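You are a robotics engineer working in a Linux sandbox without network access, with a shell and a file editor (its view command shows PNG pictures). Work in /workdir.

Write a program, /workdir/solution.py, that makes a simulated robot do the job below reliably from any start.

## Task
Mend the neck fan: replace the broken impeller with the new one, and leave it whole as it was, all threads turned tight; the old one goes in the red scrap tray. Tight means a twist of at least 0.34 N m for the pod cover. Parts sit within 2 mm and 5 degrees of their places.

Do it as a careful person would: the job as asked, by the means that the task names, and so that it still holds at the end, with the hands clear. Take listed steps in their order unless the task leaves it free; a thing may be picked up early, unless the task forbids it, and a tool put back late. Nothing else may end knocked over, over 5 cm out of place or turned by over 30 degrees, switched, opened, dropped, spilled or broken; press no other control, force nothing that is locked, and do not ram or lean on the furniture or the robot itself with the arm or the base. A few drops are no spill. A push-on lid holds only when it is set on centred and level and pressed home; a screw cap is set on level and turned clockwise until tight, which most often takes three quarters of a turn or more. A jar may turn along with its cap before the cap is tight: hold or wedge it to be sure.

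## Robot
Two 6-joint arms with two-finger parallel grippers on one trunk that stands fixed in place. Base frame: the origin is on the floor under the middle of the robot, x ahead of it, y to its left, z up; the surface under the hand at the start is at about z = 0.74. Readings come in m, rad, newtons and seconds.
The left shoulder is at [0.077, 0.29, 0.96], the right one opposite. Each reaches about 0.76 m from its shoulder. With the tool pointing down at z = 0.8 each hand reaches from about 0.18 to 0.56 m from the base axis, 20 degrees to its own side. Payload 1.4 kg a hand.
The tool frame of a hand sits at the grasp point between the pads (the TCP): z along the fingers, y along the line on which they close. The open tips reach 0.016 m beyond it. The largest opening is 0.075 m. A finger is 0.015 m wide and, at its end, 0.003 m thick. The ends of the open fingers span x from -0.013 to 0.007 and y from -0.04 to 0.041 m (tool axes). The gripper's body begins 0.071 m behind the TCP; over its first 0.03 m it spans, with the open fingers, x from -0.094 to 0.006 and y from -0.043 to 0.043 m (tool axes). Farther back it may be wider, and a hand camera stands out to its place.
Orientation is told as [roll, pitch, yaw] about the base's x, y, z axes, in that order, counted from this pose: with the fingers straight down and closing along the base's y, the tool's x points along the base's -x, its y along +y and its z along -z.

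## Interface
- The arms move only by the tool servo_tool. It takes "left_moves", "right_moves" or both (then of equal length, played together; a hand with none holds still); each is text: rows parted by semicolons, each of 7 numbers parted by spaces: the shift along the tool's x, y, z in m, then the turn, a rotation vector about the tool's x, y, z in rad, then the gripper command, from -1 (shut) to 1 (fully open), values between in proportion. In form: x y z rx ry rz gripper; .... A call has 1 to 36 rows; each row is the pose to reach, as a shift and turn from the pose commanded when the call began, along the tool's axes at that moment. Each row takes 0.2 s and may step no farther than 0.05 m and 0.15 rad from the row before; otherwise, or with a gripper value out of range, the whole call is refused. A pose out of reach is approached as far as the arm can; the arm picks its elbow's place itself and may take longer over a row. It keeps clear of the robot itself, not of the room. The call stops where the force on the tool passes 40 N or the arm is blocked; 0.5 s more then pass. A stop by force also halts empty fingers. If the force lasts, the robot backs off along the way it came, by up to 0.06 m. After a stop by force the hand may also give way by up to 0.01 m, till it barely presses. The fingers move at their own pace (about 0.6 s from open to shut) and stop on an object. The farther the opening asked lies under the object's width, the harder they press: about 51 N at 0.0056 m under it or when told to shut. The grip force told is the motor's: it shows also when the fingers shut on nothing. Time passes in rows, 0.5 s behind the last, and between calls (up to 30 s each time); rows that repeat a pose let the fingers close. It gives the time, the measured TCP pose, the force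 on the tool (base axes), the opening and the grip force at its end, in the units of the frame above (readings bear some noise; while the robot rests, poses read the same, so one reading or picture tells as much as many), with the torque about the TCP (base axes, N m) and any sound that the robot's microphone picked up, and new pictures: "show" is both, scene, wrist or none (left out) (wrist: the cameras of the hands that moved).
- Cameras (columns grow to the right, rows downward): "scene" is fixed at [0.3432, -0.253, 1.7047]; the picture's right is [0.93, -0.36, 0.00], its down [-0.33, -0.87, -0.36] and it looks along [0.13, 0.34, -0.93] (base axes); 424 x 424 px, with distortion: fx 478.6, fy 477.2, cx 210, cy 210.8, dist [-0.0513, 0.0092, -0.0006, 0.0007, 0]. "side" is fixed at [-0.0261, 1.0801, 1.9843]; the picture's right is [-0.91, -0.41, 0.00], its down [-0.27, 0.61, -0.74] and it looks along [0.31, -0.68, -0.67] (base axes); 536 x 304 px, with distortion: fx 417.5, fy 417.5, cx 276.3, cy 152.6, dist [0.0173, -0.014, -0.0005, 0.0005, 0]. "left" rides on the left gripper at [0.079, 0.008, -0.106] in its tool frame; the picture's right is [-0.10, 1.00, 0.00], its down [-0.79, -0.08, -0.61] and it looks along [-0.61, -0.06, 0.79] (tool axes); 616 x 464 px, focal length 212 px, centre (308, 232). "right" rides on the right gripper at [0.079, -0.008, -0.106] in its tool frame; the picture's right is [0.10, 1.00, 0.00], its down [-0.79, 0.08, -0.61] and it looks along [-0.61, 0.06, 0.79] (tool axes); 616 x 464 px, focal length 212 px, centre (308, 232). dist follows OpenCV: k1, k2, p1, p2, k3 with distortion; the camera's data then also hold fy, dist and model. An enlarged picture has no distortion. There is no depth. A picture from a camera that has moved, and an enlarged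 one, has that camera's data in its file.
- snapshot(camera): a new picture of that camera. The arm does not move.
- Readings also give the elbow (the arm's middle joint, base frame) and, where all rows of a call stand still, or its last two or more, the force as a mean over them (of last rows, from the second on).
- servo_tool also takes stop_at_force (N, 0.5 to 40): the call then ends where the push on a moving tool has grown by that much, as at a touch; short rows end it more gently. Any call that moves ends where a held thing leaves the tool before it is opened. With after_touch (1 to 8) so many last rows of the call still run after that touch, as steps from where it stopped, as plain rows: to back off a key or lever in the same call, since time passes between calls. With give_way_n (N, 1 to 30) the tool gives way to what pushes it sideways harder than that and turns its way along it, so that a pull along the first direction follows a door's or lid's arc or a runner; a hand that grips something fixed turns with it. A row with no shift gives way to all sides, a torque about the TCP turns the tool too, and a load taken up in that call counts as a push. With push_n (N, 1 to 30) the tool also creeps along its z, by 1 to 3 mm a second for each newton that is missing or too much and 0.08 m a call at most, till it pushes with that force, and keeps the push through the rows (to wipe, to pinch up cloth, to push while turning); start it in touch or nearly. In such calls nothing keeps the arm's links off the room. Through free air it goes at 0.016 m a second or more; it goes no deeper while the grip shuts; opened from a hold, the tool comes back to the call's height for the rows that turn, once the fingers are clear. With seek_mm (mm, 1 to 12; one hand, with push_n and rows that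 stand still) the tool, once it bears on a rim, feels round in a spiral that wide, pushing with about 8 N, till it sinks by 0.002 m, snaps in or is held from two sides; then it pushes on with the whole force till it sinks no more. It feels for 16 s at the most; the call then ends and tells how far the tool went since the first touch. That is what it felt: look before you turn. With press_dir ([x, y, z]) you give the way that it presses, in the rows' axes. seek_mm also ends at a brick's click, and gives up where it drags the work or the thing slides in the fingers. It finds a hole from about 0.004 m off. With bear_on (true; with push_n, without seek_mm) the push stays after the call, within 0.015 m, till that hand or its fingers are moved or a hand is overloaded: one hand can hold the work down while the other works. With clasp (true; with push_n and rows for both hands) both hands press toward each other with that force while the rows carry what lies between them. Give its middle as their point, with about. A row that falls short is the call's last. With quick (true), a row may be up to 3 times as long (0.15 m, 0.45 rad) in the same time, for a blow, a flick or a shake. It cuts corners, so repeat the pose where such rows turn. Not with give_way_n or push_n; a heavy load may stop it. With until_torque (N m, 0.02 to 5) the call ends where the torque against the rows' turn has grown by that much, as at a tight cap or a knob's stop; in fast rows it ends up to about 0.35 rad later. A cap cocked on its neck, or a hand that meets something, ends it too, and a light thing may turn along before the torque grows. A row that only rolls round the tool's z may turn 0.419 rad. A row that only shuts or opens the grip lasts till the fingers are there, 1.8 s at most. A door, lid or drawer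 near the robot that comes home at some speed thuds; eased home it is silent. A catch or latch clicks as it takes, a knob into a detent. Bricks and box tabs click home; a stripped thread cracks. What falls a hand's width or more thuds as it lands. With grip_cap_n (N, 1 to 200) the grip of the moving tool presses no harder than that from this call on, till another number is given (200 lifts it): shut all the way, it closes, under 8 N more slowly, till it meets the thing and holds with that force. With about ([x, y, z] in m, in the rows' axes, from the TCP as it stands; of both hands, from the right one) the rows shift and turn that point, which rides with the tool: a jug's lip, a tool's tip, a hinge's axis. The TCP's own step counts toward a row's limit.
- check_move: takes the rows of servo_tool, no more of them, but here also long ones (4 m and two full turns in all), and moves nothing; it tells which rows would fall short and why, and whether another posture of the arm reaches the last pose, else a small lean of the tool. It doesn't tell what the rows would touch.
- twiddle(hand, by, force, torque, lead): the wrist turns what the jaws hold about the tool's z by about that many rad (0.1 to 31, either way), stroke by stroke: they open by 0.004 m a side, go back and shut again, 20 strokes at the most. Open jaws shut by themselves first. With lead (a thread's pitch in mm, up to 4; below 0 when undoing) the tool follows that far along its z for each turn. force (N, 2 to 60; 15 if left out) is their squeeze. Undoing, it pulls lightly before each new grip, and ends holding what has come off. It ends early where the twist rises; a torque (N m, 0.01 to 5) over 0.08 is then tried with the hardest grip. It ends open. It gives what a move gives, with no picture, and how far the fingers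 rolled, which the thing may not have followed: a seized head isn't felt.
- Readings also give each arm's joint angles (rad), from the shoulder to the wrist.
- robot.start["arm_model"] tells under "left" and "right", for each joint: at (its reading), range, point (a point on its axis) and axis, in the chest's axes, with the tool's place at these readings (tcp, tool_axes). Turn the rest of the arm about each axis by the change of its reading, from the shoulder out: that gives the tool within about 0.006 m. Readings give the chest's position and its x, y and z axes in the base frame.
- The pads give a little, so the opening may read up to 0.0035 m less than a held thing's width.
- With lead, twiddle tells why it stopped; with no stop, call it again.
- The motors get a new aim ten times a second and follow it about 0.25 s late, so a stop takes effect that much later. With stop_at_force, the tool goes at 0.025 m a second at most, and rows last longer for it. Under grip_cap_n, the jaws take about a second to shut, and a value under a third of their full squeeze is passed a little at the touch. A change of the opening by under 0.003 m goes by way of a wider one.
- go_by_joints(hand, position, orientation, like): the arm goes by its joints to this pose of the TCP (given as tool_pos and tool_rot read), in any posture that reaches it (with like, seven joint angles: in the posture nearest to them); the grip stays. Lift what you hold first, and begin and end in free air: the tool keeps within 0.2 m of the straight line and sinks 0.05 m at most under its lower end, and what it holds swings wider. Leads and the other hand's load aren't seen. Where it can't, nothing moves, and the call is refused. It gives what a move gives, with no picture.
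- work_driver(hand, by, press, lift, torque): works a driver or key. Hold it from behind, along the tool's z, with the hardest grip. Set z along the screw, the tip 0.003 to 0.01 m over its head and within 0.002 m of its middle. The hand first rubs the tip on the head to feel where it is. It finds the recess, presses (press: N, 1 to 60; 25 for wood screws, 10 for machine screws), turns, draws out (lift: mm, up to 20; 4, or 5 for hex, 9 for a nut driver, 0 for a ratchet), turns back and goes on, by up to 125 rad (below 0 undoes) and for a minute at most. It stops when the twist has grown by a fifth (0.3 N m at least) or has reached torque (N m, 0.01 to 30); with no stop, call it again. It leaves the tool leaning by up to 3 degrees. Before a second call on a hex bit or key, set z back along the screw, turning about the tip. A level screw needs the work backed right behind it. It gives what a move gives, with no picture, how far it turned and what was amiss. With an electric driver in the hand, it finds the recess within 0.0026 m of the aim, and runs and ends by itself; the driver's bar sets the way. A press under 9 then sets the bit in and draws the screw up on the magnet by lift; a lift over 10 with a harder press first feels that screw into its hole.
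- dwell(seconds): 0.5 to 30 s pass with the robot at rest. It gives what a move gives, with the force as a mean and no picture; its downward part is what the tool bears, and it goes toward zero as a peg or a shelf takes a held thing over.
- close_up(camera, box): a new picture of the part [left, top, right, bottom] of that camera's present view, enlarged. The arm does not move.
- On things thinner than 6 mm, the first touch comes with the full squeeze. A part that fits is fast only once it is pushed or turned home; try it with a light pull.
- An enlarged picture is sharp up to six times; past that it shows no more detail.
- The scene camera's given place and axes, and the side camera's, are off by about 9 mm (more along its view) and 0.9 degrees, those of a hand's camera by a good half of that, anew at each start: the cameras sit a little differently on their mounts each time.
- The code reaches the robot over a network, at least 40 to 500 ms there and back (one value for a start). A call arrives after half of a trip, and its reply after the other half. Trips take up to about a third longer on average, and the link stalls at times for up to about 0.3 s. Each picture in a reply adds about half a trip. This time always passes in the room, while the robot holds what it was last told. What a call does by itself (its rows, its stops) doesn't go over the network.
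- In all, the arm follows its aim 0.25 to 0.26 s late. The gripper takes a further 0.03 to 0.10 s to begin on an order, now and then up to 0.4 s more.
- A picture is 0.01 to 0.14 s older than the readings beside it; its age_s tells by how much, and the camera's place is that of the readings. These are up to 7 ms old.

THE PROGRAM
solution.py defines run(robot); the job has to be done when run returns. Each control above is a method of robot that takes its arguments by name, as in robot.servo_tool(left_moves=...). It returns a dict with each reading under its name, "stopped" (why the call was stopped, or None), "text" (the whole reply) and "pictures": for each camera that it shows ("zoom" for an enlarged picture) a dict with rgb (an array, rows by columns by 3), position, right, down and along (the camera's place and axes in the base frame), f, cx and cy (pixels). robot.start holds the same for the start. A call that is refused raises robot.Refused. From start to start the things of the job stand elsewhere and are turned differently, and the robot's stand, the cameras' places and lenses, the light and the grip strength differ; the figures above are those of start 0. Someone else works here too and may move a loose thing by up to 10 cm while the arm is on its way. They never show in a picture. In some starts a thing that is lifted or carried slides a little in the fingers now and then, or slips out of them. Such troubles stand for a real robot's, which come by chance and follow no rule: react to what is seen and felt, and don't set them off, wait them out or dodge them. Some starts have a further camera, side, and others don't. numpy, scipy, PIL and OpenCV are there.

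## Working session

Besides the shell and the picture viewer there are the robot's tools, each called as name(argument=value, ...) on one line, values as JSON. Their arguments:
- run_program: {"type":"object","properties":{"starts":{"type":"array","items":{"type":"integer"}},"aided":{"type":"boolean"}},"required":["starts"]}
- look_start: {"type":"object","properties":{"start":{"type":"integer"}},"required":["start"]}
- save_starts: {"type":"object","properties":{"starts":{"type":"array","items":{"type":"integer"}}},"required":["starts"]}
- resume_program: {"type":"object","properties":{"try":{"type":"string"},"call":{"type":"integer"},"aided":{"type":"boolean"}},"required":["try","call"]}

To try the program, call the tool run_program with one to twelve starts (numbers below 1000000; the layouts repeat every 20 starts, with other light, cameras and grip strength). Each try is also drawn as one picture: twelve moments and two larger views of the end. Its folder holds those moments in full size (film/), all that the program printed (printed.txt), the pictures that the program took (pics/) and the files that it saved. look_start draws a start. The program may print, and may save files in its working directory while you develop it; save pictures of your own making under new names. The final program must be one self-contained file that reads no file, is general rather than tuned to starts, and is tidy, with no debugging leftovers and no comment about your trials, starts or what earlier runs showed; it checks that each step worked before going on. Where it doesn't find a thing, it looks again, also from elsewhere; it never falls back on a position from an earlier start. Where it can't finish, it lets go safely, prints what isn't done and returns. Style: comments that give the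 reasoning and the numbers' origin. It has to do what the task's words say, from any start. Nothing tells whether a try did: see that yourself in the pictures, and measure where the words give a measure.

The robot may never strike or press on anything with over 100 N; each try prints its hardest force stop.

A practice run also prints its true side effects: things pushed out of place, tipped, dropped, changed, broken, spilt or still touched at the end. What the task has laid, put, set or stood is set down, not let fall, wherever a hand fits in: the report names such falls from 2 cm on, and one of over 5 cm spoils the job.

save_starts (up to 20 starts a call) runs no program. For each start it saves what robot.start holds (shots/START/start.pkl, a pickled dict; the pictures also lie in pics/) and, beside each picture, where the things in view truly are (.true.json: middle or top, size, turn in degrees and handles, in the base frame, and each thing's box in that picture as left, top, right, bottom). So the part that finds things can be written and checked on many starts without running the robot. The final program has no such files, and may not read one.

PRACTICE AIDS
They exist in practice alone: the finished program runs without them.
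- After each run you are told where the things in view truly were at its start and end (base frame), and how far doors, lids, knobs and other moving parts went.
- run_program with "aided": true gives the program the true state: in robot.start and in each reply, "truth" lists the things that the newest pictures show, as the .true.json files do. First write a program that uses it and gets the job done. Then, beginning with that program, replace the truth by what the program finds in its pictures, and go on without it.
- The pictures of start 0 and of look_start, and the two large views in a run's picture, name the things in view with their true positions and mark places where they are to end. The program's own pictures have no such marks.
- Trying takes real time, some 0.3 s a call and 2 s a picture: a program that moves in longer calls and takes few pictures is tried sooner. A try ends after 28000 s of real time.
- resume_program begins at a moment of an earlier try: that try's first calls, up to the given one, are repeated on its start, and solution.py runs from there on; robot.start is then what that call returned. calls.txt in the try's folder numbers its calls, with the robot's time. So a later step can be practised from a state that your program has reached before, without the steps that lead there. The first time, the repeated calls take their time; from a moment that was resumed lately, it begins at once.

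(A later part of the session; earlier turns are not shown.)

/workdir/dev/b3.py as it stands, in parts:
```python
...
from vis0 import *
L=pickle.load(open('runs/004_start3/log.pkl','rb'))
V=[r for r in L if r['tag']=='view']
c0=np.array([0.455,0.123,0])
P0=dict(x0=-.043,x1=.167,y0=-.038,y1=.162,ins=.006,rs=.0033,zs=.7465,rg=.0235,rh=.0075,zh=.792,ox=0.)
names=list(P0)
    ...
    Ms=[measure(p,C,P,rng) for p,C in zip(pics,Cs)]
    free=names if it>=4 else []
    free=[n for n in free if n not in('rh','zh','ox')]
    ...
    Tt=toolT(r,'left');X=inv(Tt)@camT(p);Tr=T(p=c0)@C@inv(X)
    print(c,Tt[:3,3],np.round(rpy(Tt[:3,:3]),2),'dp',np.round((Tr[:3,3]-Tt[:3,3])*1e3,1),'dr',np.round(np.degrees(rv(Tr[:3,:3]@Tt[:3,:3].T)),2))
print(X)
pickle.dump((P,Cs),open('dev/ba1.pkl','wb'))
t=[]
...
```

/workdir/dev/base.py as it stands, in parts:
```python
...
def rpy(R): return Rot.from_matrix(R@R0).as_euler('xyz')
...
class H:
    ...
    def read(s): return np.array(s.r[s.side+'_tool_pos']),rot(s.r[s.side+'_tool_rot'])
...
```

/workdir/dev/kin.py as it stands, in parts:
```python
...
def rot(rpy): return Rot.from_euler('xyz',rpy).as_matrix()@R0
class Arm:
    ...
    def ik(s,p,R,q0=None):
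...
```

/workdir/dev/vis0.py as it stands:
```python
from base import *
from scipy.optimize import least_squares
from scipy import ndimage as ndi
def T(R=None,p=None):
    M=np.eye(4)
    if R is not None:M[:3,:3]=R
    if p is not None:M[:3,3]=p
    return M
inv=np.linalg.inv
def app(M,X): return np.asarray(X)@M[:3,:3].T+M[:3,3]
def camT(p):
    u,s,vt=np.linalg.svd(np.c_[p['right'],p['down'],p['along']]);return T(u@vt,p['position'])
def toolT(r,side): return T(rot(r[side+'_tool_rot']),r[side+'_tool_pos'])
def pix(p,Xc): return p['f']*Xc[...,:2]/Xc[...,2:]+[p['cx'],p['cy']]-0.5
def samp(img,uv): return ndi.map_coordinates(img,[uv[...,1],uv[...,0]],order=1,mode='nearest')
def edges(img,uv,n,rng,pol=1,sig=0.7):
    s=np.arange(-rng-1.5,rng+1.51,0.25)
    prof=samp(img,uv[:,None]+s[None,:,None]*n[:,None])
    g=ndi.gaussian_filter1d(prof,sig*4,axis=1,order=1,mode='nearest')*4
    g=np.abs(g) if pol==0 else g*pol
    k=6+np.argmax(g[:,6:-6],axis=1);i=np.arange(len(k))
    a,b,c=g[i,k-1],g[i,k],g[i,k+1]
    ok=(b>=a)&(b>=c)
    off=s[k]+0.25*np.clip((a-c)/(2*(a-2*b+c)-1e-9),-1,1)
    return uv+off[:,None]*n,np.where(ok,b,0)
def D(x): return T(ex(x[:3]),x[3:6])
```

```bash
cd /workdir; cat runs/007_start3/printed.txt | head -32
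```

```text
cmd [30. 30. 30. 30. 30. 30.] lag [-4.2  4.   0.2  0.4  2.5  2. ] [0.1, 0.0, 2.4] [-0.03, 0.04, -0.04]
cmd [0. 0. 0. 0. 0. 0.] lag [-2.6 -5.2  4.4 -4.4 -4.4 -5.9] [0.1, 0.1, -2.5] [0.05, 0.0, 0.05]
cmd [-30. -30. -30. -30. -30. -30.] lag [ -1.6  -0.3 -13.    5.2  -6.7  -6.8] [-0.5, 0.1, -1.9] [0.06, 0.0, 0.05]
cmd [0. 0. 0. 0. 0. 0.] lag [ -0.3   5.6 -10.8  10.6   2.4   7. ] [-5.3, 3.3, -0.7] [-0.04, -0.04, -0.04]
cmd [2. 2. 2. 2. 2. 2.] lag [ 1.   2.9 -5.3  6.6  5.4  3.8] [-5.7, 3.4, -1.1] [-0.03, 0.0, -0.05]
cmd [4. 4. 4. 4. 4. 4.] lag [  1.2   5.4 -11.5  10.1   5.7   5.5] [2.8, -1.4, 0.6] [-0.03, 0.03, -0.07]
cmd [6. 6. 6. 6. 6. 6.] lag [ 0.1  5.4 -7.7 10.6  3.9  1.4] [-3.1, 1.9, 1.3] [-0.05, -0.01, -0.04]
cmd [8. 8. 8. 8. 8. 8.] lag [ 1.5  4.7 -4.9  7.4  7.1  4.3] [1.4, -0.3, 1.7] [-0.03, -0.04, 0.01]
cmd [10. 10. 10. 10. 10. 10.] lag [ 2.  -0.1  2.8 -1.8  5.9  6.8] [-4.9, 3.1, -0.4] [-0.06, -0.02, 0.0]
cmd [12. 12. 12. 12. 12. 12.] lag [ 0.8  2.9 -5.3  2.1  6.5  7.2] [2.3, -1.0, 0.6] [-0.02, 0.03, -0.01]
cmd [14. 14. 14. 14. 14. 14.] lag [-0.2  2.3 -0.4  1.2  5.1  2.1] [0.4, 1.0, 1.2] [-0.04, -0.03, -0.08]
cmd [16. 16. 16. 16. 16. 16.] lag [-0.4  4.4 -6.7  4.2  5.8  3.3] [-3.0, 2.4, 0.4] [-0.03, -0.02, -0.05]
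cmd [18. 18. 18. 18. 18. 18.] lag [ 1.7  5.6 -9.7  7.2  4.9  1.1] [0.6, 0.6, 0.6] [-0.03, 0.01, -0.06]
cmd [20. 20. 20. 20. 20. 20.] lag [ 0.3  5.9 -8.8  5.4  4.4  3.2] [2.4, 0.0, 0.4] [-0.02, 0.02, -0.06]
cmd [18. 18. 18. 18. 18. 18.] lag [-0.3  2.9 -4.3  4.1  4.   1.1] [-4.5, 2.6, -0.3] [-0.06, 0.0, 0.0]
cmd [16. 16. 16. 16. 16. 16.] lag [ 0.8 -1.3  1.3  0.3  2.6 -0.5] [-0.6, 0.6, -0.7] [-0.03, -0.03, -0.03]
cmd [14. 14. 14. 14. 14. 14.] lag [-2.7 -1.8  1.9 -1.8 -0.2 -2.8] [2.5, -1.4, 0.2] [-0.02, 0.05, 0.0]
cmd [12. 12. 12. 12. 12. 12.] lag [-0.3 -2.3 -3.4  2.5  0.4 -3.1] [5.1, -2.8, 0.0] [0.01, 0.0, -0.03]
cmd [10. 10. 10. 10. 10. 10.] lag [-2.5 -5.   3.5 -1.  -3.9 -6.8] [-2.5, 0.6, -2.4] [0.0, -0.03, 0.04]
cmd [8. 8. 8. 8. 8. 8.] lag [-1.4 -5.6  1.  -2.6 -0.7 -1.7] [2.2, -2.0, -0.6] [0.03, -0.01, 0.01]
cmd [6. 6. 6. 6. 6. 6.] lag [-2.3 -3.3 -4.5  0.3 -2.1 -4.1] [1.1, 0.1, -2.8] [0.03, 0.01, 0.01]
cmd [4. 4. 4. 4. 4. 4.] lag [-2.1 -2.3 -1.3 -0.1 -4.  -5.1] [2.1, -1.6, -0.6] [0.03, 0.03, 0.04]
cmd [2. 2. 2. 2. 2. 2.] lag [-2.1 -4.   1.6 -2.1 -2.  -2.9] [4.5, -2.9, -0.9] [0.02, 0.01, 0.08]
cmd [0. 0. 0. 0. 0. 0.] lag [-3.8 -2.  -3.2  2.2 -4.1 -4.9] [5.2, -2.6, -0.8] [0.03, 0.05, 0.03]
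dwell
cmd [0. 0. 0. 0. 0. 0.] lag [-3.4 -1.4 -3.3  1.8 -4.1 -4.5] [3.3, -2.3, -0.3] [0.03, 0.0, 0.02]
fast/slow
cmd [30. 30. 30. 30. 30. 30.] lag [ 0.9  5.  -1.1  1.7  4.6  4.2] [-0.1, 0.1, 1.7] [-0.02, 0.03, -0.03]
cmd [0. 0. 0. 0. 0. 0.] lag [-1.1 -3.4 -3.6  0.6 -2.2 -8.4] [1.2, -0.8, -1.5] [0.03, 0.03, 0.06]
cmd [-30. -30. -30. -30. -30. -30.] lag [ -4.2  -3.5  -3.4  -2.9  -6.3 -11.5] [0.3, -1.3, -2.3] [0.04, 0.02, 0.04]
cmd [-0. -0. -0. -0. -0. -0.] lag [-2.2  5.4 -4.3  6.6  2.6  2.4] [-0.4, -0.4, 0.8] [-0.05, -0.02, -0.04]
cmd [30. 30. 30. 30. 30. 30.] lag [-1.1  1.7  6.7 -2.3  1.5  0.1] [-2.5, 0.9, -0.2] [-0.02, -0.03, 0.02]
```

```bash
cd /workdir; python3 - <<'EOF'
import re
s=open('dev/b3.py').read()
s=s.replace("runs/004_start3","runs/007_start3").replace("P0=dict(x0=-.043,x1=.167,y0=-.038,y1=.162,ins=.006,rs=.0033,zs=.7465,rg=.0235","P0=dict(x0=-.0396,x1=.1741,y0=-.0398,y1=.1637,ins=.00574,rs=.0031,zs=.7467,rg=.0227").replace("free=names if it>=4 else []","free=[]").replace("pickle.dump((P,Cs),open('dev/ba1.pkl','wb'))","raise SystemExit").replace("print(c,Tt[:3,3],np.round(rpy(Tt[:3,:3]),2),","print(c,'read',np.round(Tt[:3,3]*1e3,1),'true',np.round(Tr[:3,3]*1e3,2),np.round(np.degrees(rpy(Tr[:3,:3])),2),")
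open('dev/b5.py','w').write(s)
EOF
python3 dev/b5.py | tail -14
```

```text
210 read [453.7 123.1 847.7] true [452.94 124.7  850.3 ] [ -1.12 -11.07  -3.61] dp [-0.8  1.6  2.6] dr [-1.26  0.14 -4.26]
209 read [455.2 121.5 851.2] true [455.67 125.09 854.8 ] [ -1.71 -11.79  -3.97] dp [0.5 3.6 3.6] dr [-1.39  0.06 -4.04]
207 read [454.6 123.1 849. ] true [453.98 124.93 851.94] [ -1.   -11.34  -4.03] dp [-0.6  1.8  2.9] dr [-1.25  0.11 -4.28]
210 read [456.6 122.2 850.5] true [456.85 125.91 853.93] [ -1.59 -11.78  -3.78] dp [0.2 3.7 3.4] dr [-1.39  0.06 -4.06]
209 read [455.7 121.4 851.1] true [455.89 124.45 854.77] [ -1.53 -11.41  -4.02] dp [0.2 3.1 3.7] dr [-1.39  0.04 -4.13]
209 read [455.5 121.9 850.1] true [455.88 125.29 853.44] [ -1.42 -11.57  -4.07] dp [0.4 3.4 3.3] dr [-1.39  0.05 -4.07]
210 read [453.9 123.3 849.6] true [454.14 126.63 852.73] [ -1.39 -11.24  -3.96] dp [0.2 3.3 3.1] dr [-1.37  0.1  -4.06]
206 read [454.8 122.6 849.1] true [454.47 124.87 852.14] [ -1.37 -11.44  -4.07] dp [-0.3  2.3  3. ] dr [-1.34  0.13 -4.23]
209 read [455.  122.3 848.7] true [455.23 125.68 851.53] [ -1.36 -11.31  -3.96] dp [0.2 3.4 2.8] dr [-1.33  0.14 -4.06]
208 read [454.  122.4 849.5] true [453.46 124.28 852.67] [ -1.36 -11.25  -4.06] dp [-0.5  1.9  3.2] dr [-1.34  0.08 -4.27]
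[[-0.1009 -0.7867 -0.6091  0.0787]
 [ 0.9949 -0.0791 -0.0627  0.0084]
 [ 0.0012 -0.6123  0.7906 -0.1067]
 [ 0.      0.      0.      1.    ]]
```

```bash
cd /workdir; cat > dev/k2.py <<'EOF'
import sys; sys.path.insert(0,'dev')
from kin import *
st=pickle.load(open('shots/0/start.pkl','rb'))
for side,p,zs in [('left',(0.505,0.023),(0.78,0.84)),('left',(0.505,0.073),(0.78,0.84)),('right',(0.505,-0.077),(0.78,)),('left',(0.405,0.123),(0.78,)),('right',(0.55,-0.021),(0.765,)),('left',(0.55,-0.021),(0.765,)),('left',(0.453,-0.071),(0.765,)),('left',(0.539,-0.163),(0.77,)),('left',(0.591,-0.053),(0.77,)),('right',(0.613,-0.123),(0.77,))]:
    a=Arm(st,side)
    for z in zs:
      for lean in (13,22,30,38):
        out=[]
        for yaw in range(-120,121,15):
            q,e=a.ik(np.array([*p,z]),rot([0,-np.radians(lean),np.radians(yaw)]))
            out.append(f'{q[3]:.1f}' if e<1e-3 else ' - ')
        if any(o!=' - ' for o in out): print(side[0],p,z,lean,' '.join(out))
print(list(range(-120,121,15)))
EOF
python3 dev/k2.py
```

```text
l (0.505, 0.023) 0.78 13 0.6 0.7 0.7 0.7 0.8 0.8 0.8 0.8 0.8 0.7 0.7 0.6 0.6 0.5  -   -   - 
l (0.505, 0.023) 0.78 22 0.6 0.8 1.0 1.1 1.1 1.2 1.2 1.2 1.1 1.0 0.9 0.8 0.5  -   -   -   - 
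l (0.505, 0.023) 0.78 30 0.5 0.9 1.1 1.3 1.4 1.4 1.4 1.4 1.4 1.2 1.1 0.8 0.2  -   -   -   - 
l (0.505, 0.023) 0.78 38 0.4 1.0 1.3 1.4 1.6 1.6 1.7 1.6 1.5 1.4 1.2 0.9  -   -   -   -   - 
l (0.505, 0.023) 0.84 13  -  0.2 0.4 0.5 0.6 0.6 0.6 0.6 0.5 0.5 0.4 0.2  -   -   -   -   - 
l (0.505, 0.023) 0.84 22  -  0.6 0.8 0.9 1.0 1.1 1.1 1.1 1.0 0.9 0.8 0.6  -   -   -   -   - 
l (0.505, 0.023) 0.84 30  -  0.8 1.0 1.2 1.3 1.4 1.4 1.3 1.3 1.1 1.0 0.7  -   -   -   -   - 
l (0.505, 0.023) 0.84 38  -  0.9 1.2 1.4 1.5 1.6 1.6 1.6 1.5 1.3 1.1 0.7  -   -   -   -   - 
l (0.505, 0.073) 0.78 13 0.9 1.0 1.0 1.0 1.0 1.1 1.1 1.1 1.1 1.0 1.0 1.0 1.0 0.9 0.9  -   - 
l (0.505, 0.073) 0.78 22 0.9 1.0 1.2 1.3 1.3 1.4 1.4 1.4 1.3 1.3 1.2 1.1 1.0 0.8  -   -   - 
l (0.505, 0.073) 0.78 30 0.8 1.1 1.3 1.4 1.5 1.6 1.6 1.6 1.5 1.5 1.3 1.2 0.9 0.6  -   -   - 
l (0.505, 0.073) 0.78 38 0.7 1.1 1.4 1.6 1.7 1.8 1.8 1.8 1.7 1.6 1.4 1.2 0.9  -   -   -   - 
l (0.505, 0.073) 0.84 13 0.8 0.8 0.9 0.9 0.9 0.9 0.9 0.9 0.9 0.9 0.9 0.9 0.8 0.8 0.7  -   - 
l (0.505, 0.073) 0.84 22 0.7 0.9 1.1 1.2 1.2 1.3 1.3 1.3 1.2 1.2 1.1 1.0 0.8 0.6  -   -   - 
l (0.505, 0.073) 0.84 30 0.7 1.0 1.2 1.3 1.4 1.5 1.5 1.5 1.5 1.4 1.2 1.1 0.8  -   -   -   - 
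l (0.505, 0.073) 0.84 38 0.5 1.0 1.3 1.5 1.6 1.7 1.7 1.7 1.7 1.5 1.4 1.1 0.8  -   -   -   - 
r (0.505, -0.077) 0.78 13  -   -  0.9 0.9 1.0 1.0 1.0 1.1 1.1 1.1 1.1 1.1 1.1 1.0 1.0 1.0 1.0
r (0.505, -0.077) 0.78 22  -   -   -  0.8 1.0 1.1 1.2 1.3 1.4 1.4 1.4 1.4 1.3 1.3 1.2 1.1 0.9
r (0.505, -0.077) 0.78 30  -   -   -  0.7 1.0 1.2 1.4 1.5 1.6 1.6 1.6 1.6 1.5 1.4 1.3 1.1 0.8
r (0.505, -0.077) 0.78 38  -   -   -   -  0.9 1.2 1.5 1.6 1.7 1.8 1.8 1.8 1.7 1.6 1.4 1.1 0.7
l (0.405, 0.123) 0.78 13 1.8 1.8 1.8 1.8 1.8 1.8 1.8 1.8 1.8 1.8 1.8 1.8 1.8 1.8 1.7  -   - 
l (0.405, 0.123) 0.78 22 1.7 1.8 1.9 1.9 2.0 2.0 2.0 2.0 2.0 2.0 1.9 1.8 1.8 1.7  -   -   - 
l (0.405, 0.123) 0.78 30 1.7 1.8 1.9 2.0 2.1 2.2 2.2 2.2 2.1 2.1 2.0 1.9 1.8 1.6  -   -   - 
l (0.405, 0.123) 0.78 38 1.7 1.8 2.0 2.1 2.2 2.3 2.3 2.3 2.3 2.2 2.1 1.9 1.7 1.5  -   -   - 
r (0.55, -0.021) 0.765 22  -   -   -   -   -   -   -  0.5 0.7 0.8 0.8 0.8 0.7 0.5  -   -   - 
r (0.55, -0.021) 0.765 30  -   -   -   -   -   -  0.6 0.9 1.1 1.1 1.2 1.1 1.0 0.9 0.6  -   - 
r (0.55, -0.021) 0.765 38  -   -   -   -   -   -  0.9 1.1 1.3 1.4 1.4 1.4 1.3 1.1 0.8  -   - 
l (0.55, -0.021) 0.765 30  -   -   -  0.6 0.8 0.9 0.9 0.9 0.8 0.4  -   -   -   -   -   -   - 
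l (0.55, -0.021) 0.765 38  -   -  0.6 1.0 1.1 1.2 1.2 1.2 1.1 0.8  -   -   -   -   -   -   - 
l (0.453, -0.071) 0.765 13  -  0.2 0.4 0.4 0.5 0.5 0.5 0.5 0.4 0.2  -   -   -   -   -   -   - 
l (0.453, -0.071) 0.765 22 0.5 0.7 0.9 1.0 1.0 1.1 1.0 1.0 0.9 0.8 0.6  -   -   -   -   -   - 
l (0.453, -0.071) 0.765 30 0.6 0.9 1.1 1.2 1.3 1.3 1.3 1.3 1.2 1.0 0.7  -   -   -   -   -   - 
l (0.453, -0.071) 0.765 38 0.7 1.1 1.3 1.4 1.5 1.6 1.5 1.5 1.3 1.1 0.8  -   -   -   -   -   - 
l (0.591, -0.053) 0.77 38  -   -   -   -  0.2 0.6 0.6 0.5  -   -   -   -   -   -   -   -   - 
r (0.613, -0.123) 0.77 22  -   -   -   -   -   -   -   -  0.3 0.4 0.4  -   -   -   -   -   - 
r (0.613, -0.123) 0.77 30  -   -   -   -   -   -  0.6 0.8 0.9 1.0 1.0 0.9 0.7  -   -   -   - 
r (0.613, -0.123) 0.77 38  -   -   -   -   -  0.4 0.9 1.1 1.2 1.3 1.3 1.2 1.0 0.7  -   -   - 
[-120, -105, -90, -75, -60, -45, -30, -15, 0, 15, 30, 45, 60, 75, 90, 105, 120]
```

```bash
cd /workdir; mkdir -p src; cat > src/10_math.py <<'EOF'
import cv2
import numpy as np
from scipy import ndimage
from scipy.spatial.transform import Rotation

MM = 0.001
DEG = np.pi / 180
UP = np.array([0.0, 0.0, 1.0])
FINGERS_DOWN = np.diag([-1.0, 1.0, -1.0])  # the tool's axes at roll = pitch = yaw = 0
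inv = np.linalg.inv
norm = np.linalg.norm


# ---------------------------------------------------------------- poses (4 x 4 matrices)

def turn(vector):
    return cv2.Rodrigues(np.asarray(vector, float).reshape(3, 1))[0]


def turn_vector(rotation):
    return Rotation.from_matrix(rotation).as_rotvec()


def pose(rotation=None, place=None):
    result = np.eye(4)
    if rotation is not None:
        result[:3, :3] = rotation
    if place is not None:
        result[:3, 3] = place
    return result


def shift(x, y, z):
    return pose(place=(x, y, z))


def upright(x, y, z, yaw=0.0):
    return pose(turn((0, 0, yaw)), (x, y, z))


def nudge(step):
    """The pose that six numbers stand for: a rotation vector, then a shift."""
    return pose(turn(step[:3]), step[3:6])


def gap(start, end):
    """The nudge that leads from one pose to another, in the first one's axes."""
    between = inv(start) @ end
    return np.r_[turn_vector(between[:3, :3]), between[:3, 3]]


def apply(matrix, points):
    return np.asarray(points, float) @ matrix[:3, :3].T + matrix[:3, 3]


def tilt_of(matrix):
    return float(np.arccos(np.clip(matrix[2, 2], -1, 1)))


def yaw_of(matrix):
    return float(np.arctan2(matrix[1, 0] - matrix[0, 1], matrix[0, 0] + matrix[1, 1]))


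def wrap(angle):
    return (angle + np.pi) % (2 * np.pi) - np.pi


def line(start, end, step=0.03, swing=0.12):
    """Poses along the straight way from start (left out) to end."""
    way = gap(start, end)
    count = int(max(1, np.ceil(norm(way[3:]) / step), np.ceil(norm(way[:3]) / swing)))
    return [start @ nudge(way * k / count) for k in range(1, count + 1)]


class Trouble(Exception):
    """A step that could not be done."""

EOF
cat > src/20_view.py <<'EOF'

# ---------------------------------------------------------------- pictures and outline fitting

class View:
    """A picture with its lens, and with colours measured against the grey bench."""

    def __init__(self, data, white=None):
        self.rgb = np.asarray(data["rgb"], np.float32)
        self.size = np.array(self.rgb.shape[1::-1])
        self.focal = np.array([data["f"], data.get("fy", data["f"])])
        self.centre = np.array([data["cx"], data["cy"]]) - 0.5  # pixel k's middle is at k + 0.5
        self.dist = np.asarray(data.get("dist", np.zeros(5)), float)
        left, _, right = np.linalg.svd(np.c_[data["right"], data["down"], data["along"]])
        self.told = pose(left @ right, data["position"])
        self.white = self.find_white() if white is None else white
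        self.even = self.rgb / self.white  # the bench is about (1, 1, 1) here
        logs = np.log(self.even + 0.03)
        self.red = logs[..., 0] - logs[..., 1]
        self.yellow = logs[..., 1] - logs[..., 2]
        self.grey = self.even[..., 1]

    def find_white(self):
        """The commonest pale colour, which is the bench top's."""
        dots = self.rgb[::3, ::3].reshape(-1, 3) + 1
        dots = dots[(dots.min(1) > 60) & (dots.max(1) < 250) & (dots.max(1) < 1.6 * dots.min(1))]
        if len(dots) < 50:
            return np.full(3, 160, np.float32)
        hue = np.log(dots[:, [0, 2]] / dots[:, [1]])
        counts, first, second = np.histogram2d(*hue.T, bins=50, range=[[-0.5, 0.5]] * 2)
        i, j = np.unravel_index(np.argmax(ndimage.gaussian_filter(counts, 1)), counts.shape)
        return np.median(dots[norm(hue - [first[i] + 0.01, second[j] + 0.01], axis=1) < 0.06], axis=0)

    def pixels(self, points):
        """Where points given in the camera's axes fall in the picture."""
        flat = points[..., :2] / np.maximum(points[..., 2:], 1e-3)
        if self.dist.any():
            k1, k2, p1, p2, k3 = self.dist
            x, y = flat[..., 0], flat[..., 1]
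            r2 = np.minimum(x * x + y * y, 1.5)
            radial = 1 + r2 * (k1 + r2 * (k2 + r2 * k3))
            flat = np.stack([x * radial + 2 * p1 * x * y + p2 * (r2 + 2 * x * x),
                             y * radial + 2 * p2 * x * y + p1 * (r2 + 2 * y * y)], -1)
        return flat * self.focal + self.centre

    def holds(self, pixels, margin=4):
        return ((pixels > margin) & (pixels < self.size - 1 - margin)).all(-1)


def sample(channel, pixels):
    return ndimage.map_coordinates(channel, [pixels[..., 1], pixels[..., 0]], order=1, mode="nearest")


class Curve:
    """Points on an outline of a model, each with the way along it and the way out of it."""

    def __init__(self, points, along, out):
        self.points, self.along, self.out = points, along, out

    def __add__(self, other):
        return Curve(np.r_[self.points, other.points], np.r_[self.along, other.along], np.r_[self.out, other.out])

    def __getitem__(self, keep):
        return Curve(self.points[keep], self.along[keep], self.out[keep])

    def project(self, view, to_camera):
        """Pixels of the points, and the outward normals in the picture."""
        at = view.pixels(apply(to_camera, self.points))
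        along = view.pixels(apply(to_camera, self.points + 1e-4 * self.along)) - at
        out = view.pixels(apply(to_camera, self.points + 1e-4 * self.out)) - at
        normals = np.c_[along[:, 1], -along[:, 0]]
        normals *= (np.sign((normals * out).sum(1)) / (norm(normals, axis=1) + 1e-12))[:, None]
        return at, normals


def ring(radius, height, count, x=0.0, y=0.0):
    angles = np.arange(count) * 2 * np.pi / count
    out = np.c_[np.cos(angles), np.sin(angles), 0 * angles]
    return Curve(radius * out + [x, y, height], np.cross(UP, out), out)


def stroke(start, end, out, count, spare=0.1):
    start, end = np.array(start, float), np.array(end, float)
    points = start + np.linspace(spare, 1 - spare, count)[:, None] * (end - start)
    return Curve(points, np.tile((end - start) / norm(end - start), (count, 1)), np.tile(np.array(out, float), (count, 1)))


class Edges:
    """For each point of a curve, the strongest step of a channel within reach (pixels) of it.

    sign is 1 where the channel grows outward, -1 where it falls, and 0 where it may do either."""

    def __init__(self, view, to_camera, curve, channel, sign, reach, blur=0.7):
        at, self.normals = curve.project(view, to_camera)
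        self.view, self.points = view, curve.points
        steps = np.arange(-reach - 1.5, reach + 1.51, 0.25)
        profile = sample(channel, at[:, None] + steps[None, :, None] * self.normals[:, None])
        slope = 4 * ndimage.gaussian_filter1d(profile, 4 * blur, axis=1, order=1, mode="nearest")
        slope = slope * sign if sign else np.abs(slope)
        best = 6 + np.argmax(slope[:, 6:-6], axis=1)
        before, peak, after = (slope[np.arange(len(best)), best + k] for k in (-1, 0, 1))
        fine = np.clip((before - after) / (2 * (before - 2 * peak + after) - 1e-9), -1, 1)
        self.found = at + (steps[best] + 0.25 * fine)[:, None] * self.normals
        seen = (apply(to_camera, self.points)[:, 2] > 0.02) & view.holds(self.found) & view.holds(at)
        self.strength = np.where(seen & (peak >= before) & (peak >= after), peak, 0)

    def beside(self, channel, distance):
        """The channel so many pixels outside (below 0: inside) of each edge."""
        return sample(channel, self.found + distance * self.normals)

    def keep(self, good):
        self.points, self.found, self.normals = self.points[good], self.found[good], self.normals[good]
        self.strength = self.strength[good]
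        return self

    def misses(self, to_camera):
        return ((self.view.pixels(apply(to_camera, self.points)) - self.found) * self.normals).sum(1)


class Fit:
    """Moves a model until its outlines lie on the edges of a picture.

    place(x) is the model's pose in the camera for the unknowns x, which start at 0 and have the
    covariance given; find(pose, reach) gives lists of Edges. The reach shrinks step by step."""

    NOISE = 0.5  # pixels; single edges scatter by 0.15, but neighbours err alike

    def __init__(self, place, covariance, find, reaches, start=None):
        prior = inv(covariance)
        x = np.zeros(len(prior)) if start is None else np.array(start, float)
        for reach in reaches:
            self.edges = find(place(x), reach)
            for _ in range(3):
                miss = self.misses(place(x))
                slope = np.array([(self.misses(place(x + d)) - miss) / 1e-6 for d in 1e-6 * np.eye(len(x))]).T
                weight = 1 / (1 + (miss / max(0.35, reach / 4)) ** 2) / max(self.NOISE, reach / 6) ** 2
                self.information = slope.T @ (slope * weight[:, None])
                x -= np.linalg.solve(self.information + prior, slope.T @ (weight * miss) + prior @ x)
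        self.x, self.pose = x, place(x)
        self.covariance = inv(self.information + prior)
        self.hits = [int((np.abs(edges.misses(self.pose)) < 0.7).sum()) for edges in self.edges]

    def misses(self, to_camera):
        return np.concatenate([edges.misses(to_camera) for edges in self.edges])


def spread(*sigmas):
    return np.diag(np.square(sigmas))

EOF
cat > src/30_arm.py <<'EOF'

# ---------------------------------------------------------------- the arms

JOINTS = [0, 1, 3, 4, 5, 6]  # the third of the seven readings is a joint that never moves
OPENING = 0.075
PLAY = 0.12 * DEG  # a joint's play: the tool lies about 1 mm off, by the way that it last moved


class Arm:
    """One arm, moved in true poses.

    The readings are off by degrees. Nearly all of that is a fixed offset in each joint, so the true
    tool pose is taken as  shift(base) . chain(readings + offsets) . nudge(tool),  and these fifteen
    numbers are fitted to every pose at which the hand's camera has seen the fan's board."""

    PRIOR = np.r_[np.array([2, 1.5, 1.5, 2.5, 2.5, 3.5]) * DEG, 0.02, 0.02, 0.003, [0.4 * DEG] * 3, [0.8 * MM] * 3]

    def __init__(self, robot, side):
        self.robot, self.side = robot, side
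        model = robot.start["arm_model"][side]
        self.zero = np.array(model["at"])[JOINTS]
        self.limits = np.array(model["range"])[JOINTS]
        self.pivots = np.array(model["point"])[JOINTS]
        self.axes = np.array(model["axis"])[JOINTS]
        self.axes /= norm(self.axes, axis=1)[:, None]
        self.chest = pose(np.array(robot.start["chest axes"]).T, robot.start["chest position"])
        left, _, right = np.linalg.svd(np.array(model["tool_axes"]).T)
        self.home = pose(left @ right, model["tcp"])
        self.foot = apply(self.chest, self.pivots[0])[:2]
        self.errors = np.zeros(15)
        self.doubt = np.diag(self.PRIOR ** 2)
        self.sightings = []
        self.take(robot.start)
        self.command = self.read
        self.aim = self.joints + self.errors[:6]
        self.trim = np.zeros(6)
        self.grip = 1.0
        self.mount = inv(self.read) @ View(robot.start["pictures"][side]).told
        self.white = None

    def take(self, reply):
        self.reply = reply
        rotation = Rotation.from_euler("xyz", reply[self.side + "_tool_rot"]).as_matrix() @ FINGERS_DOWN
        self.read = pose(rotation, reply[self.side + "_tool_pos"])
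        # The pose is told more finely than the joint angles are, so the angles are solved from it.
        self.joints = self.solve(self.read, np.array(reply[self.side + "_joint angles"])[JOINTS])[0]
        self.width = reply[self.side + "_grip_width"]
        self.force = np.array(reply.get(self.side + "_mean force", reply[self.side + "_contact_force"]))
        self.moment = np.array(reply[self.side + "_moment"])
        self.stopped = reply.get("stopped")

    def chain(self, joints):
        """The tool's pose, and how each joint nudges it (6 x 6, in the tool's axes)."""
        link, axes, pivots = self.chest, [], []
        for axis, pivot, angle in zip(self.axes, self.pivots, joints - self.zero):
            axes.append(link[:3, :3] @ axis)
            pivots.append(apply(link, pivot))
            rotation = turn(axis * angle)
            link = link @ pose(rotation, pivot - rotation @ pivot)
        tool = link @ self.home
        axes = np.array(axes)
        levers = np.cross(axes, tool[:3, 3] - np.array(pivots))
        return tool, np.c_[axes @ tool[:3, :3], levers @ tool[:3, :3]].T

    def solve(self, goal, seed):
        """Joint angles for a tool pose, and whether they reach it."""
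        joints, scale = np.array(seed, float), np.array([0.2, 0.2, 0.2, 1, 1, 1])
        for _ in range(25):
            tool, slope = self.chain(joints)
            miss, slope = gap(tool, goal) * scale, slope * scale[:, None]
            if norm(miss) < 1e-5:
                return joints, True
            step = np.linalg.solve(slope.T @ slope + 1e-6 * np.eye(6), slope.T @ miss)
            joints = np.clip(joints + step * min(1, 0.5 / np.abs(step).max()), *self.limits.T)
        return joints, False

    def true_pose(self, joints, errors=None):
        """The true tool pose at these readings, and its slope with the fifteen errors."""
        errors = self.errors if errors is None else errors
        tool, slope = self.chain(joints + errors[:6])
        by_base = np.r_[np.zeros((3, 3)), tool[:3, :3].T]
        return shift(*errors[6:9]) @ tool @ nudge(errors[9:]), np.c_[slope, by_base, np.eye(6)]

    def readings_for(self, goal, seed):
        joints, reached = self.solve(shift(*-self.errors[6:9]) @ goal @ inv(nudge(self.errors[9:])), seed + self.errors[:6])
        return joints - self.errors[:6], reached

    @property
    def tool(self):
        return self.true_pose(self.joints)[0]

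    @staticmethod
    def scatter(slope):
        """Covariance of the tool's pose that the fifteen errors do not explain."""
        return PLAY ** 2 * slope[:, :6] @ slope[:, :6].T + spread(*[0.1 * DEG] * 3, *[0.3 * MM] * 3)

    def expect(self):
        tool, slope = self.true_pose(self.joints)
        return tool, slope @ self.doubt @ slope.T + self.scatter(slope)

    def learn(self, tool, information):
        """Fits the errors anew, with this sighting of the tool's true pose among the last forty."""
        self.sightings = self.sightings[-39:] + [(self.joints, tool, inv(information + 1e-3 * np.eye(6)))]
        for _ in range(3):
            total = np.diag(self.PRIOR ** -2.0)
            pull = -total @ self.errors
            for joints, seen, covariance in self.sightings:
                tool, slope = self.true_pose(joints)
                miss, weight = gap(tool, seen), inv(covariance + self.scatter(slope))
                if len(self.sightings) > 3:
                    weight = weight / (1 + miss @ weight @ miss / 40)
                total, pull = total + slope.T @ weight @ slope, pull + slope.T @ weight @ miss
            self.doubt = inv(total)
            self.errors = self.errors + self.doubt @ pull

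    def heading(self, place):
        """The yaw at which the fingers point straight away from the arm's foot."""
        return float(np.arctan2(place[1] - self.foot[1], place[0] - self.foot[0]))

    def follow(self, way, grip=None, rest=1, **options):
        """Goes through true tool poses, one row each; self.trim is added to the joints' aims."""
        self.grip = self.grip if grip is None else grip
        commands, seed = [], self.joints
        for goal in way:
            seed, reached = self.readings_for(goal, seed)
            if not reached:
                raise Trouble("a pose is out of the %s arm's reach" % self.side)
            commands.append(self.chain(seed + self.trim)[0])
        return self.play(commands, rest, **options)

    def play(self, commands, rest=1, **options):
        rows, last = [], self.command
        for command in commands:
            rows += line(last, command, 0.045, 0.14)
            last = command
        rows += [last] * rest
        while rows:
            batch, rows = rows[:36], rows[36:]
            text = "; ".join(" ".join("%.6f" % value for value in (*step[3:], *step[:3], self.grip))
                             for step in (gap(self.command, row) for row in batch))
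            extra = {key: value for key, value in options.items() if key != "show" or not rows}
            self.take(self.robot.servo_tool(**{self.side + "_moves": text}, **extra))
            self.command = batch[-1]
            if self.stopped:
                self.command = self.read
                break
        return self.reply

EOF
cat > src/40_models.py <<'EOF'

# ---------------------------------------------------------------- what things look like

BENCH = 0.740
BOARD_TOP = 0.746
# The fan's axes: origin midway between the pods, on the floor; x toward the neck band's bow.
BOARD_X = (-0.0396, 0.1741)
BOARD_Y = 0.1017
POD_Y = 0.062
SCREW_INSET, SCREW_RADIUS = 0.00574, 0.0031
GRILLE_RADIUS = 0.0227
COVER_TOP = 0.792


def finger_outline(opening):
    """Both fingers' outline as the hand's camera sees it: outer edge, end, and the pad's far edge."""
    curves = []
    for side in (1, -1):
        for start, end, out, count in (((7, 3.0, 15), (7, 7.5, -11.1), (0, 1, 0), 14),
                                       ((7, 0.6, 16.1), (7, 2.4, 16.1), (0, 0, 1), 4),
                                       ((6, 0, 16), (-5.1, 0, 16), (0, -1, 0), 8),
                                       ((-5.1, 0, 16), (-27.2, 0.4, -10), (0, -1, 0), 12)):
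            start, end = ((np.array(point) * MM + [0, opening / 2, 0]) * [1, side, 1] for point in (start, end))
            curves.append(stroke(start, end, np.multiply(out, [1, side, 1]), count, 0.12))
    return sum(curves[1:], curves[0])


def fit_mount(view, mount, opening):
    """The camera's true seat on the hand, from where the fingers stand in its picture."""
    outline = finger_outline(opening)
    light = view.even.max(2)
    shade = np.log(light + 0.06)

    def find(to_camera, reach):
        edges = Edges(view, to_camera, outline, shade if reach > 5 else light, 1, reach, 1.0)
        return [edges.keep((edges.strength > 0.04) & (edges.beside(light, -3) < 0.6))]

    return Fit(lambda x: nudge(x) @ inv(mount), spread(*[0.25 * DEG] * 3, *[6 * MM] * 3), find, (45, 30, 15, 8, 4, 2))


def grille_edges(view, to_camera, curve, reach):
    """The outer ends of a cover's slots: dark inside, the pale rim outside."""
    edges = Edges(view, to_camera, curve, view.grey, 1, reach)
    seen = edges.strength[edges.strength > 0]
    least = max(0.05, np.percentile(seen, 55)) if len(seen) else 1
    return edges.keep((edges.strength >= least) & (edges.beside(view.grey, 2.5) > 0.45))


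def board_finder(view, covers):
    """Finds the board's four edges, its corner screws, and the grilles at the given y."""
    corners = np.array([(BOARD_X[0], -BOARD_Y), (BOARD_X[0], BOARD_Y), (BOARD_X[1], BOARD_Y), (BOARD_X[1], -BOARD_Y)])
    outward = np.array([(-1, 0), (0, 1), (1, 0), (0, -1)], float)
    brown = ((view.red > 0.25) & (view.red < 1.1) & (view.yellow > 0.03)).astype(np.float32)
    bench = ((np.abs(view.red) < 0.17) & (view.grey > 0.35)).astype(np.float32)
    screws = [ring(SCREW_RADIUS, BOARD_TOP + 0.7 * MM, 12, *(corners[k] - SCREW_INSET * (outward[k] + outward[k - 1])))
              for k in range(4)]
    screws = sum(screws[1:], screws[0])

    def find(to_camera, reach):
        eye, sides = inv(to_camera)[:2, 3], []
        for k in range(4):
            # Where the board's flank shows, its lower edge makes the outline.
            z = BENCH if (eye - corners[k]) @ outward[k] > 0 else BOARD_TOP
            sides.append(stroke((*corners[k], z), (*corners[(k + 1) % 4], z), (*outward[k], 0), 50, 0.03))
        result = []
        for side in sides:
            if reach > 4:
                edges = Edges(view, to_camera, side, bench - brown, 1, reach, 1.5)
            else:
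                edges = Edges(view, to_camera, side, view.grey, 1, reach)
            result.append(edges.keep((edges.strength > (0.25 if reach > 4 else 0.035))
                                     & (edges.beside(brown, -4) > 0.5) & (edges.beside(bench, 3) > 0.5)))
        if reach < 4:
            edges = Edges(view, to_camera, screws, view.grey, -1, 1.5, 0.5)
            result.append(edges.keep((edges.strength > 0.05) & (edges.beside(brown, 2) > 0.5)))
            result += [grille_edges(view, to_camera, ring(GRILLE_RADIUS, COVER_TOP, 80, 0, y), reach) for y in covers]
        return result

    return find

EOF
cat > dev/dbg.py <<'EOF'

# ---- development only
import pickle, os
np.set_printoptions(precision=2, suppress=True, linewidth=200)
def truth(r, name):
    for t in r.get('truth', []):
        if t['name'] == name and 'centre' in t: return t
def tt(r, *names):
    return ' '.join(f"{n.split()[-1]}:{np.round(np.array(t['centre'])*1e3).astype(int)} y{t['yaw']:.0f} t{t['tilt']}" for n in names for t in [truth(r, n)] if t)
def draw(name, view, fits, scale=1):
    im = cv2.resize(view.rgb[..., ::-1].astype(np.uint8), None, fx=scale, fy=scale)
    for f in fits:
        for e in f.edges:
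            for q, m in zip(e.found, e.misses(f.pose)):
                cv2.circle(im, tuple(np.round(((q + .5) * scale - .5)*8).astype(int)), 8, (0, 255, 0) if abs(m) < .7 else (0, 0, 255), -1, shift=3)
    cv2.imwrite(name, im)
LOG = []
def keep(tag, **k):
    LOG.append(dict(tag=tag, **k)); pickle.dump(LOG, open('log.pkl', 'wb'))
class Counter:
    def __init__(s, robot): s.r = robot; s.n = 0; s.start = robot.start; s.Refused = robot.Refused
    def __getattr__(s, k):
        def f(**kw):
            s.n += 1; return getattr(s.r, k)(**kw)
        return f
def save(name, robot, arms, **st):
    pickle.dump(dict(n=robot.n, arms=[{k: v for k, v in a.__dict__.items() if k != 'robot'} for a in arms], **st), open(name + '.pkl', 'wb')); print('CHECKPOINT', name, 'call', robot.n)
def load(path, robot):
    st = pickle.load(open(path, 'rb')); robot.n = st['n']; arms = []
    for d in st['arms']:
        a = Arm.__new__(Arm); a.__dict__.update(d); a.robot = robot; arms.append(a)
    return arms, st
EOF
cat > dev/x0.py <<'EOF'

LEAN = 20 * DEG
def grip_frame(lean=LEAN):
    # tool pose relative to an upright frame at the middle of the fingers' ends
    return pose(turn((0, -lean, 0)) @ FINGERS_DOWN) @ shift(-0.0005, 0, -0.016)
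def G(x, y, z, yaw, lean=LEAN): return upright(x, y, z, yaw) @ grip_frame(lean)
def g_of(w): return 2 * w / OPENING - 1
def sight(a, fan, covers, view=None, reaches=(8, 5, 3, 2), name=None):
    if view is None:
        r = a.robot.snapshot(camera=a.side); a.truth = r; view = View(r['pictures'][a.side])
    tool, cov = a.expect()
    f = Fit(lambda x: inv(tool @ nudge(x) @ a.mount) @ fan, cov * 2, board_finder(view, covers), reaches)
    seen = tool @ nudge(f.x); a.learn(seen, f.information); a.white = view.white; a.view = view
    if name: draw(name, view, [f])
    print('  sight', f.hits, 'x', f.x[:3] / DEG, f.x[3:] / MM, 'sd', np.sqrt(np.diag(f.covariance))[3:] / MM)
    return seen
def zoom(a, point_cam, radius):
    uv = a.view.pixels(np.array(point_cam)); h = max(39, 212 * radius / point_cam[2]); w = h * 616 / 464
    uv = np.clip(uv, [w, h], [616 - w, 464 - h])
    r = a.robot.close_up(camera=a.side, box=[float(uv[0] - w), float(uv[1] - h), float(uv[0] + w), float(uv[1] + h)])
    keep('zoom', pic=r['pictures']['zoom'], seen=getattr(a, 'seen', None), mount=a.mount, white=a.white, width=a.width, truth=r.get('truth'))
    return View(r['pictures']['zoom'], a.white)
def st(a, tag=''):
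    t = a.tool @ inv(grip_frame())
    print(tag, 't', a.reply['t'], 'tip', t[:3, 3] / MM, 'yaw %.1f tilt %.1f' % (yaw_of(t) / DEG, tilt_of(t) / DEG), 'F', a.force, 'M', a.moment, 'w', a.width, a.reply[a.side + '_grasp_force'], a.stopped or '', [l for l in a.reply['text'].split('\n') if not l.startswith(('left_', 'right_', 'chest', 't:', 'left joints', 'right joints', 'truth'))])
def go(a, T, step=0.03, **k): return a.follow(line(a.tool, T, step), **k)
def servo(a, goal, fan, covers, n=3, tol=0.6):
    for i in range(n):
        go(a, goal); a.seen = seen = sight(a, fan, covers)
        e = gap(seen, goal); print('  servo err', e[:3] / DEG, (seen[:3, 3] - goal[:3, 3]) / MM)
        if norm(e[3:]) < tol * MM: break
        # joint-space trim
        now = a.solve(a.command, a.joints)[0]
        a.trim = now - a.readings_for(seen, a.joints)[0]
    return seen
EOF
cat > dev/x1.py <<'EOF'
def run(robot):
    robot = Counter(robot)
    c = np.array(truth(robot.start, 'pod cover')['centre'])
    a = Arm(robot, 'left'); b = Arm(robot, 'right')
    fan = upright(c[0], c[1] + POD_Y, 0)
    go(b, G(0.25, -0.35, 0.95, 0))
    h = a.heading(c)
    go(a, G(c[0] - 0.06, c[1] + 0.03, 0.92, 0, 0.1))
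    a.view = View(robot.snapshot(camera='left')['pictures']['left']); a.white = a.view.white
    z = zoom(a, apply(inv(a.mount), [0, 0, 0]), 0.048)
    f = fit_mount(z, a.mount, a.width); print(f.hits, f.x); a.mount = inv(f.pose); draw('mount.png', z, [f])
    f = fit_mount(a.view, a.mount, a.width); print('base', f.hits, f.x * 1e3)
    covers = (-POD_Y, POD_Y)
    sight(a, fan, covers, reaches=(35, 25, 15, 8, 5, 3, 2), name='s0.png')
    for dy in (40, -40, 0):
        go(a, G(c[0], c[1], 0.83, h + dy * DEG)); sight(a, fan, covers, reaches=(15, 8, 5, 3, 2), name=f's{dy}.png')
    print(a.errors[:6] / DEG, a.errors[6:9] / MM, a.errors[9:12] / DEG, a.errors[12:] / MM)
    servo(a, G(c[0], c[1], 0.80, h - 40 * DEG), fan, covers)
    servo(a, G(c[0], c[1], 0.774, h - 40 * DEG), fan, covers); st(a)
    zoom(a, apply(inv(a.seen @ a.mount), c), 0.045)
    save('c1', robot, [a, b], fan=fan, c=c, h=h)
    a.follow([], grip=-1, rest=6, grip_cap_n=25, show='wrist'); st(a, 'closed'); print(tt(a.reply, 'pod cover', 'neck fan body'))
    for k in range(1, 9):
        a.follow([G(c[0], c[1], 0.774, h + (-40 + 10 * (k - 1 + j / 2)) * DEG) for j in (1, 2)], show='wrist'); st(a); print(tt(a.reply, 'pod cover', 'neck fan body'))
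    a.seen = sight(a, fan, covers[1:]); zoom(a, apply(inv(a.seen @ a.mount), c), 0.045)
    save('c2', robot, [a, b], fan=fan, c=c, h=h)
EOF
cat src/[1-4]0_*.py dev/dbg.py dev/x0.py dev/x1.py > solution.py
```

```text
(no output)
```

run_program(starts=[3], aided=true)

```text
start 3: the program crashed; ended at 22 s after 24 calls; force stops 0; side effects: none; picture: runs/008_start3/film.png
truly, at the start (base frame, m): new impeller middle [0.367, 0.03, 0.752], turned -85.0 degrees; pod cover middle [0.455, 0.123, 0.78], turned -90.0 degrees; broken impeller middle [0.455, 0.123, 0.768], turned -90.0 degrees; red scrap tray top [0.543, 0.0, 0.744], turned 16.0 degrees; pink fan box middle [0.385, -0.226, 0.778], turned -91.0 degrees; neck fan body middle [0.522, 0.185, 0.769], turned -90.0 degrees; purple fan box middle [0.385, -0.312, 0.778], turned -90.0 degrees; red scrap tray middle [0.543, 0.0, 0.755], turned 16.0 degrees; scent pad middle [0.503, 0.505, 0.745], turned -90.0 degrees; white lead box middle [0.398, -0.391, 0.76], turned -89.0 degrees; yellow key middle [0.363, 0.575, 0.745], turned -90.0 degrees; blue cell middle [0.453, 0.573, 0.754], turned -90.0 degrees; scent cap middle [0.568, 0.505, 0.745], turned -90.0 degrees; shipping label middle [0.568, -0.34, 0.815], turned -90.0 degrees
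truly, at the end (base frame, m): new impeller middle [0.367, 0.03, 0.752], turned -85.0 degrees; retaining knob middle [0.455, 0.123, 0.778], turned -90.0 degrees; pod cover middle [0.455, 0.123, 0.78], turned -90.0 degrees; broken impeller middle [0.455, 0.123, 0.768], turned -90.0 degrees; red scrap tray top [0.543, 0.0, 0.744], turned 16.0 degrees; neck fan body middle [0.522, 0.185, 0.769], turned -90.0 degrees; red scrap tray middle [0.543, 0.0, 0.755], turned 16.0 degrees; purple fan box middle [0.385, -0.312, 0.778], turned -90.0 degrees; white lead box middle [0.398, -0.391, 0.76], turned -89.0 degrees; pink fan box middle [0.385, -0.226, 0.778], turned -91.0 degrees; fan carton left bottom flap middle [0.35, -0.55, 0.749], turned to 0.0 degrees (shut 90.0, open 0.0); fan carton front bottom flap middle [0.347, -0.57, 0.742], turned to 0.0 degrees (shut 90.0, open 0.0); shipping label middle [0.568, -0.34, 0.815], turned -90.0 degrees; leaflet middle [0.809, 0.057, 0.873], turned -85.0 degrees; fan carton left wall middle [0.448, -0.55, 0.749], turned to 2.0 degrees (shut 90.0, open 0.0); fan carton middle [0.448, -0.57, 0.742], turned -90.0 degrees
truly, parts that move: fan carton left bottom flap turns from 90 (shut) to 0 (open) degrees: 0 at the start, 0 to 0 on the way, 0 at the end; fan carton front bottom flap turns from 90 (shut) to 0 (open) degrees: 0 at the start, 0 to 0 on the way, 0 at the end; fan carton left wall turns from 90 (shut) to 0 (open) degrees: 2 at the start, 2 to 2 on the way, 2 at the end
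[64] [ 0.    0.01  0.   -0.   -0.    0.  ]
base [71] [ 1.45  1.13 -1.41 -0.16  0.67 -0.78]
  sight [49, 25, 8, 33, 23, 34, 33] x [ 1.72 -0.11  3.44] [ 0.25  1.75 -2.01] sd [0.34 0.41 0.32]
  sight [50, 2, 9, 46, 25, 33, 30] x [-0.29  0.15  0.29] [-0.09  2.51  0.27] sd [0.12 0.13 0.15]
  sight [27, 0, 6, 21, 15, 35, 0] x [0.22 0.27 0.12] [-0.86 -1.52  1.11] sd [0.16 0.16 0.27]
  sight [34, 22, 8, 27, 22, 34, 31] x [0.02 0.24 0.02] [0.54 0.9  0.89] sd [0.08 0.1  0.11]
[-0.39 -0.25  0.12 -0.26 -1.44 -3.98] [-1.66  0.92  0.37] [ 0.28 -0.    0.01] [-0.63  0.24  0.21]
  sight [29, 0, 0, 3, 13, 32, 5] x [ 0.08 -0.15  0.1 ] [-0.13 -0.62 -0.13] sd [0.07 0.11 0.17]
  servo err [0.34 0.11 0.37] [ 0.55 -0.38  0.97]
  sight [29, 0, 0, 3, 13, 31, 6] x [ 0.12 -0.09  0.18] [-0.25 -0.37  0.22] sd [0.06 0.11 0.13]
  servo err [-0.02  0.   -0.26] [ 0.26  0.13 -0.67]
  sight [30, 0, 0, 2, 13, 33, 7] x [ 0.16 -0.05  0.14] [ 0.19 -0.03  0.41] sd [0.06 0.1  0.14]
  servo err [-0.15 -0.07 -0.24] [-0.52  0.52 -1.34]
  sight [31, 0, 0, 1, 9, 33, 9] x [ 0.02 -0.14  0.08] [ 0.26  0.26 -0.09] sd [0.05 0.08 0.11]
  servo err [-0.17  0.09 -0.26] [-0.7   0.17  1.75]
  sight [31, 0, 0, 1, 9, 33, 9] x [ 0.06 -0.14  0.11] [ 0.45  0.15 -0.24] sd [0.05 0.07 0.1 ]
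  servo err [-0.22  0.01  0.04] [-0.71  0.03  0.41]
  sight [31, 0, 0, 1, 8, 33, 9] x [ 0.06 -0.09  0.06] [ 0.3   0.15 -0.2 ] sd [0.05 0.08 0.1 ]
  servo err [-0.24 -0.02  0.07] [-0.57 -0.    0.43]
 t 21.6 tip [454.38 122.68 774.35] yaw -64.1 tilt 0.2 F [-4.8  1.9  1.5] M [ 0.02  0.05 -0.02] w 0.0751 0.0  []
Traceback (most recent call last):
  File "solution.py", line 541, in run
    save('c1', robot, [a, b], fan=fan, c=c, h=h)
    ~~~~^^^^^^^^^^^^^^^^^^^^^^^^^^^^^^^^^^^^^^^^
  File "solution.py", line 480, in save
    pickle.dump(dict(n=robot.n, arms=[{k: v for k, v in a.__dict__.items() if k != 'robot'} for a in arms], **st), open(name + '.pkl', 'wb')); print('CHECKPOINT', name, 'call', robot.n)
    ~~~~~~~~~~~^^^^^^^^^^^^^^^^^^^^^^^^^^^^^^^^^^^^^^^^^^^^^^^^^^^^^^^^^^^^^^^^^^^^^^^^^^^^^^^^^^^^^^^^^^^^^^^^^^^^^^^^^^^^^^^^^^^^^^^^^^^^^^
_pickle.PicklingError: Can't pickle <class '<run_path>.View'>: import of module '<run_path>' failed
```

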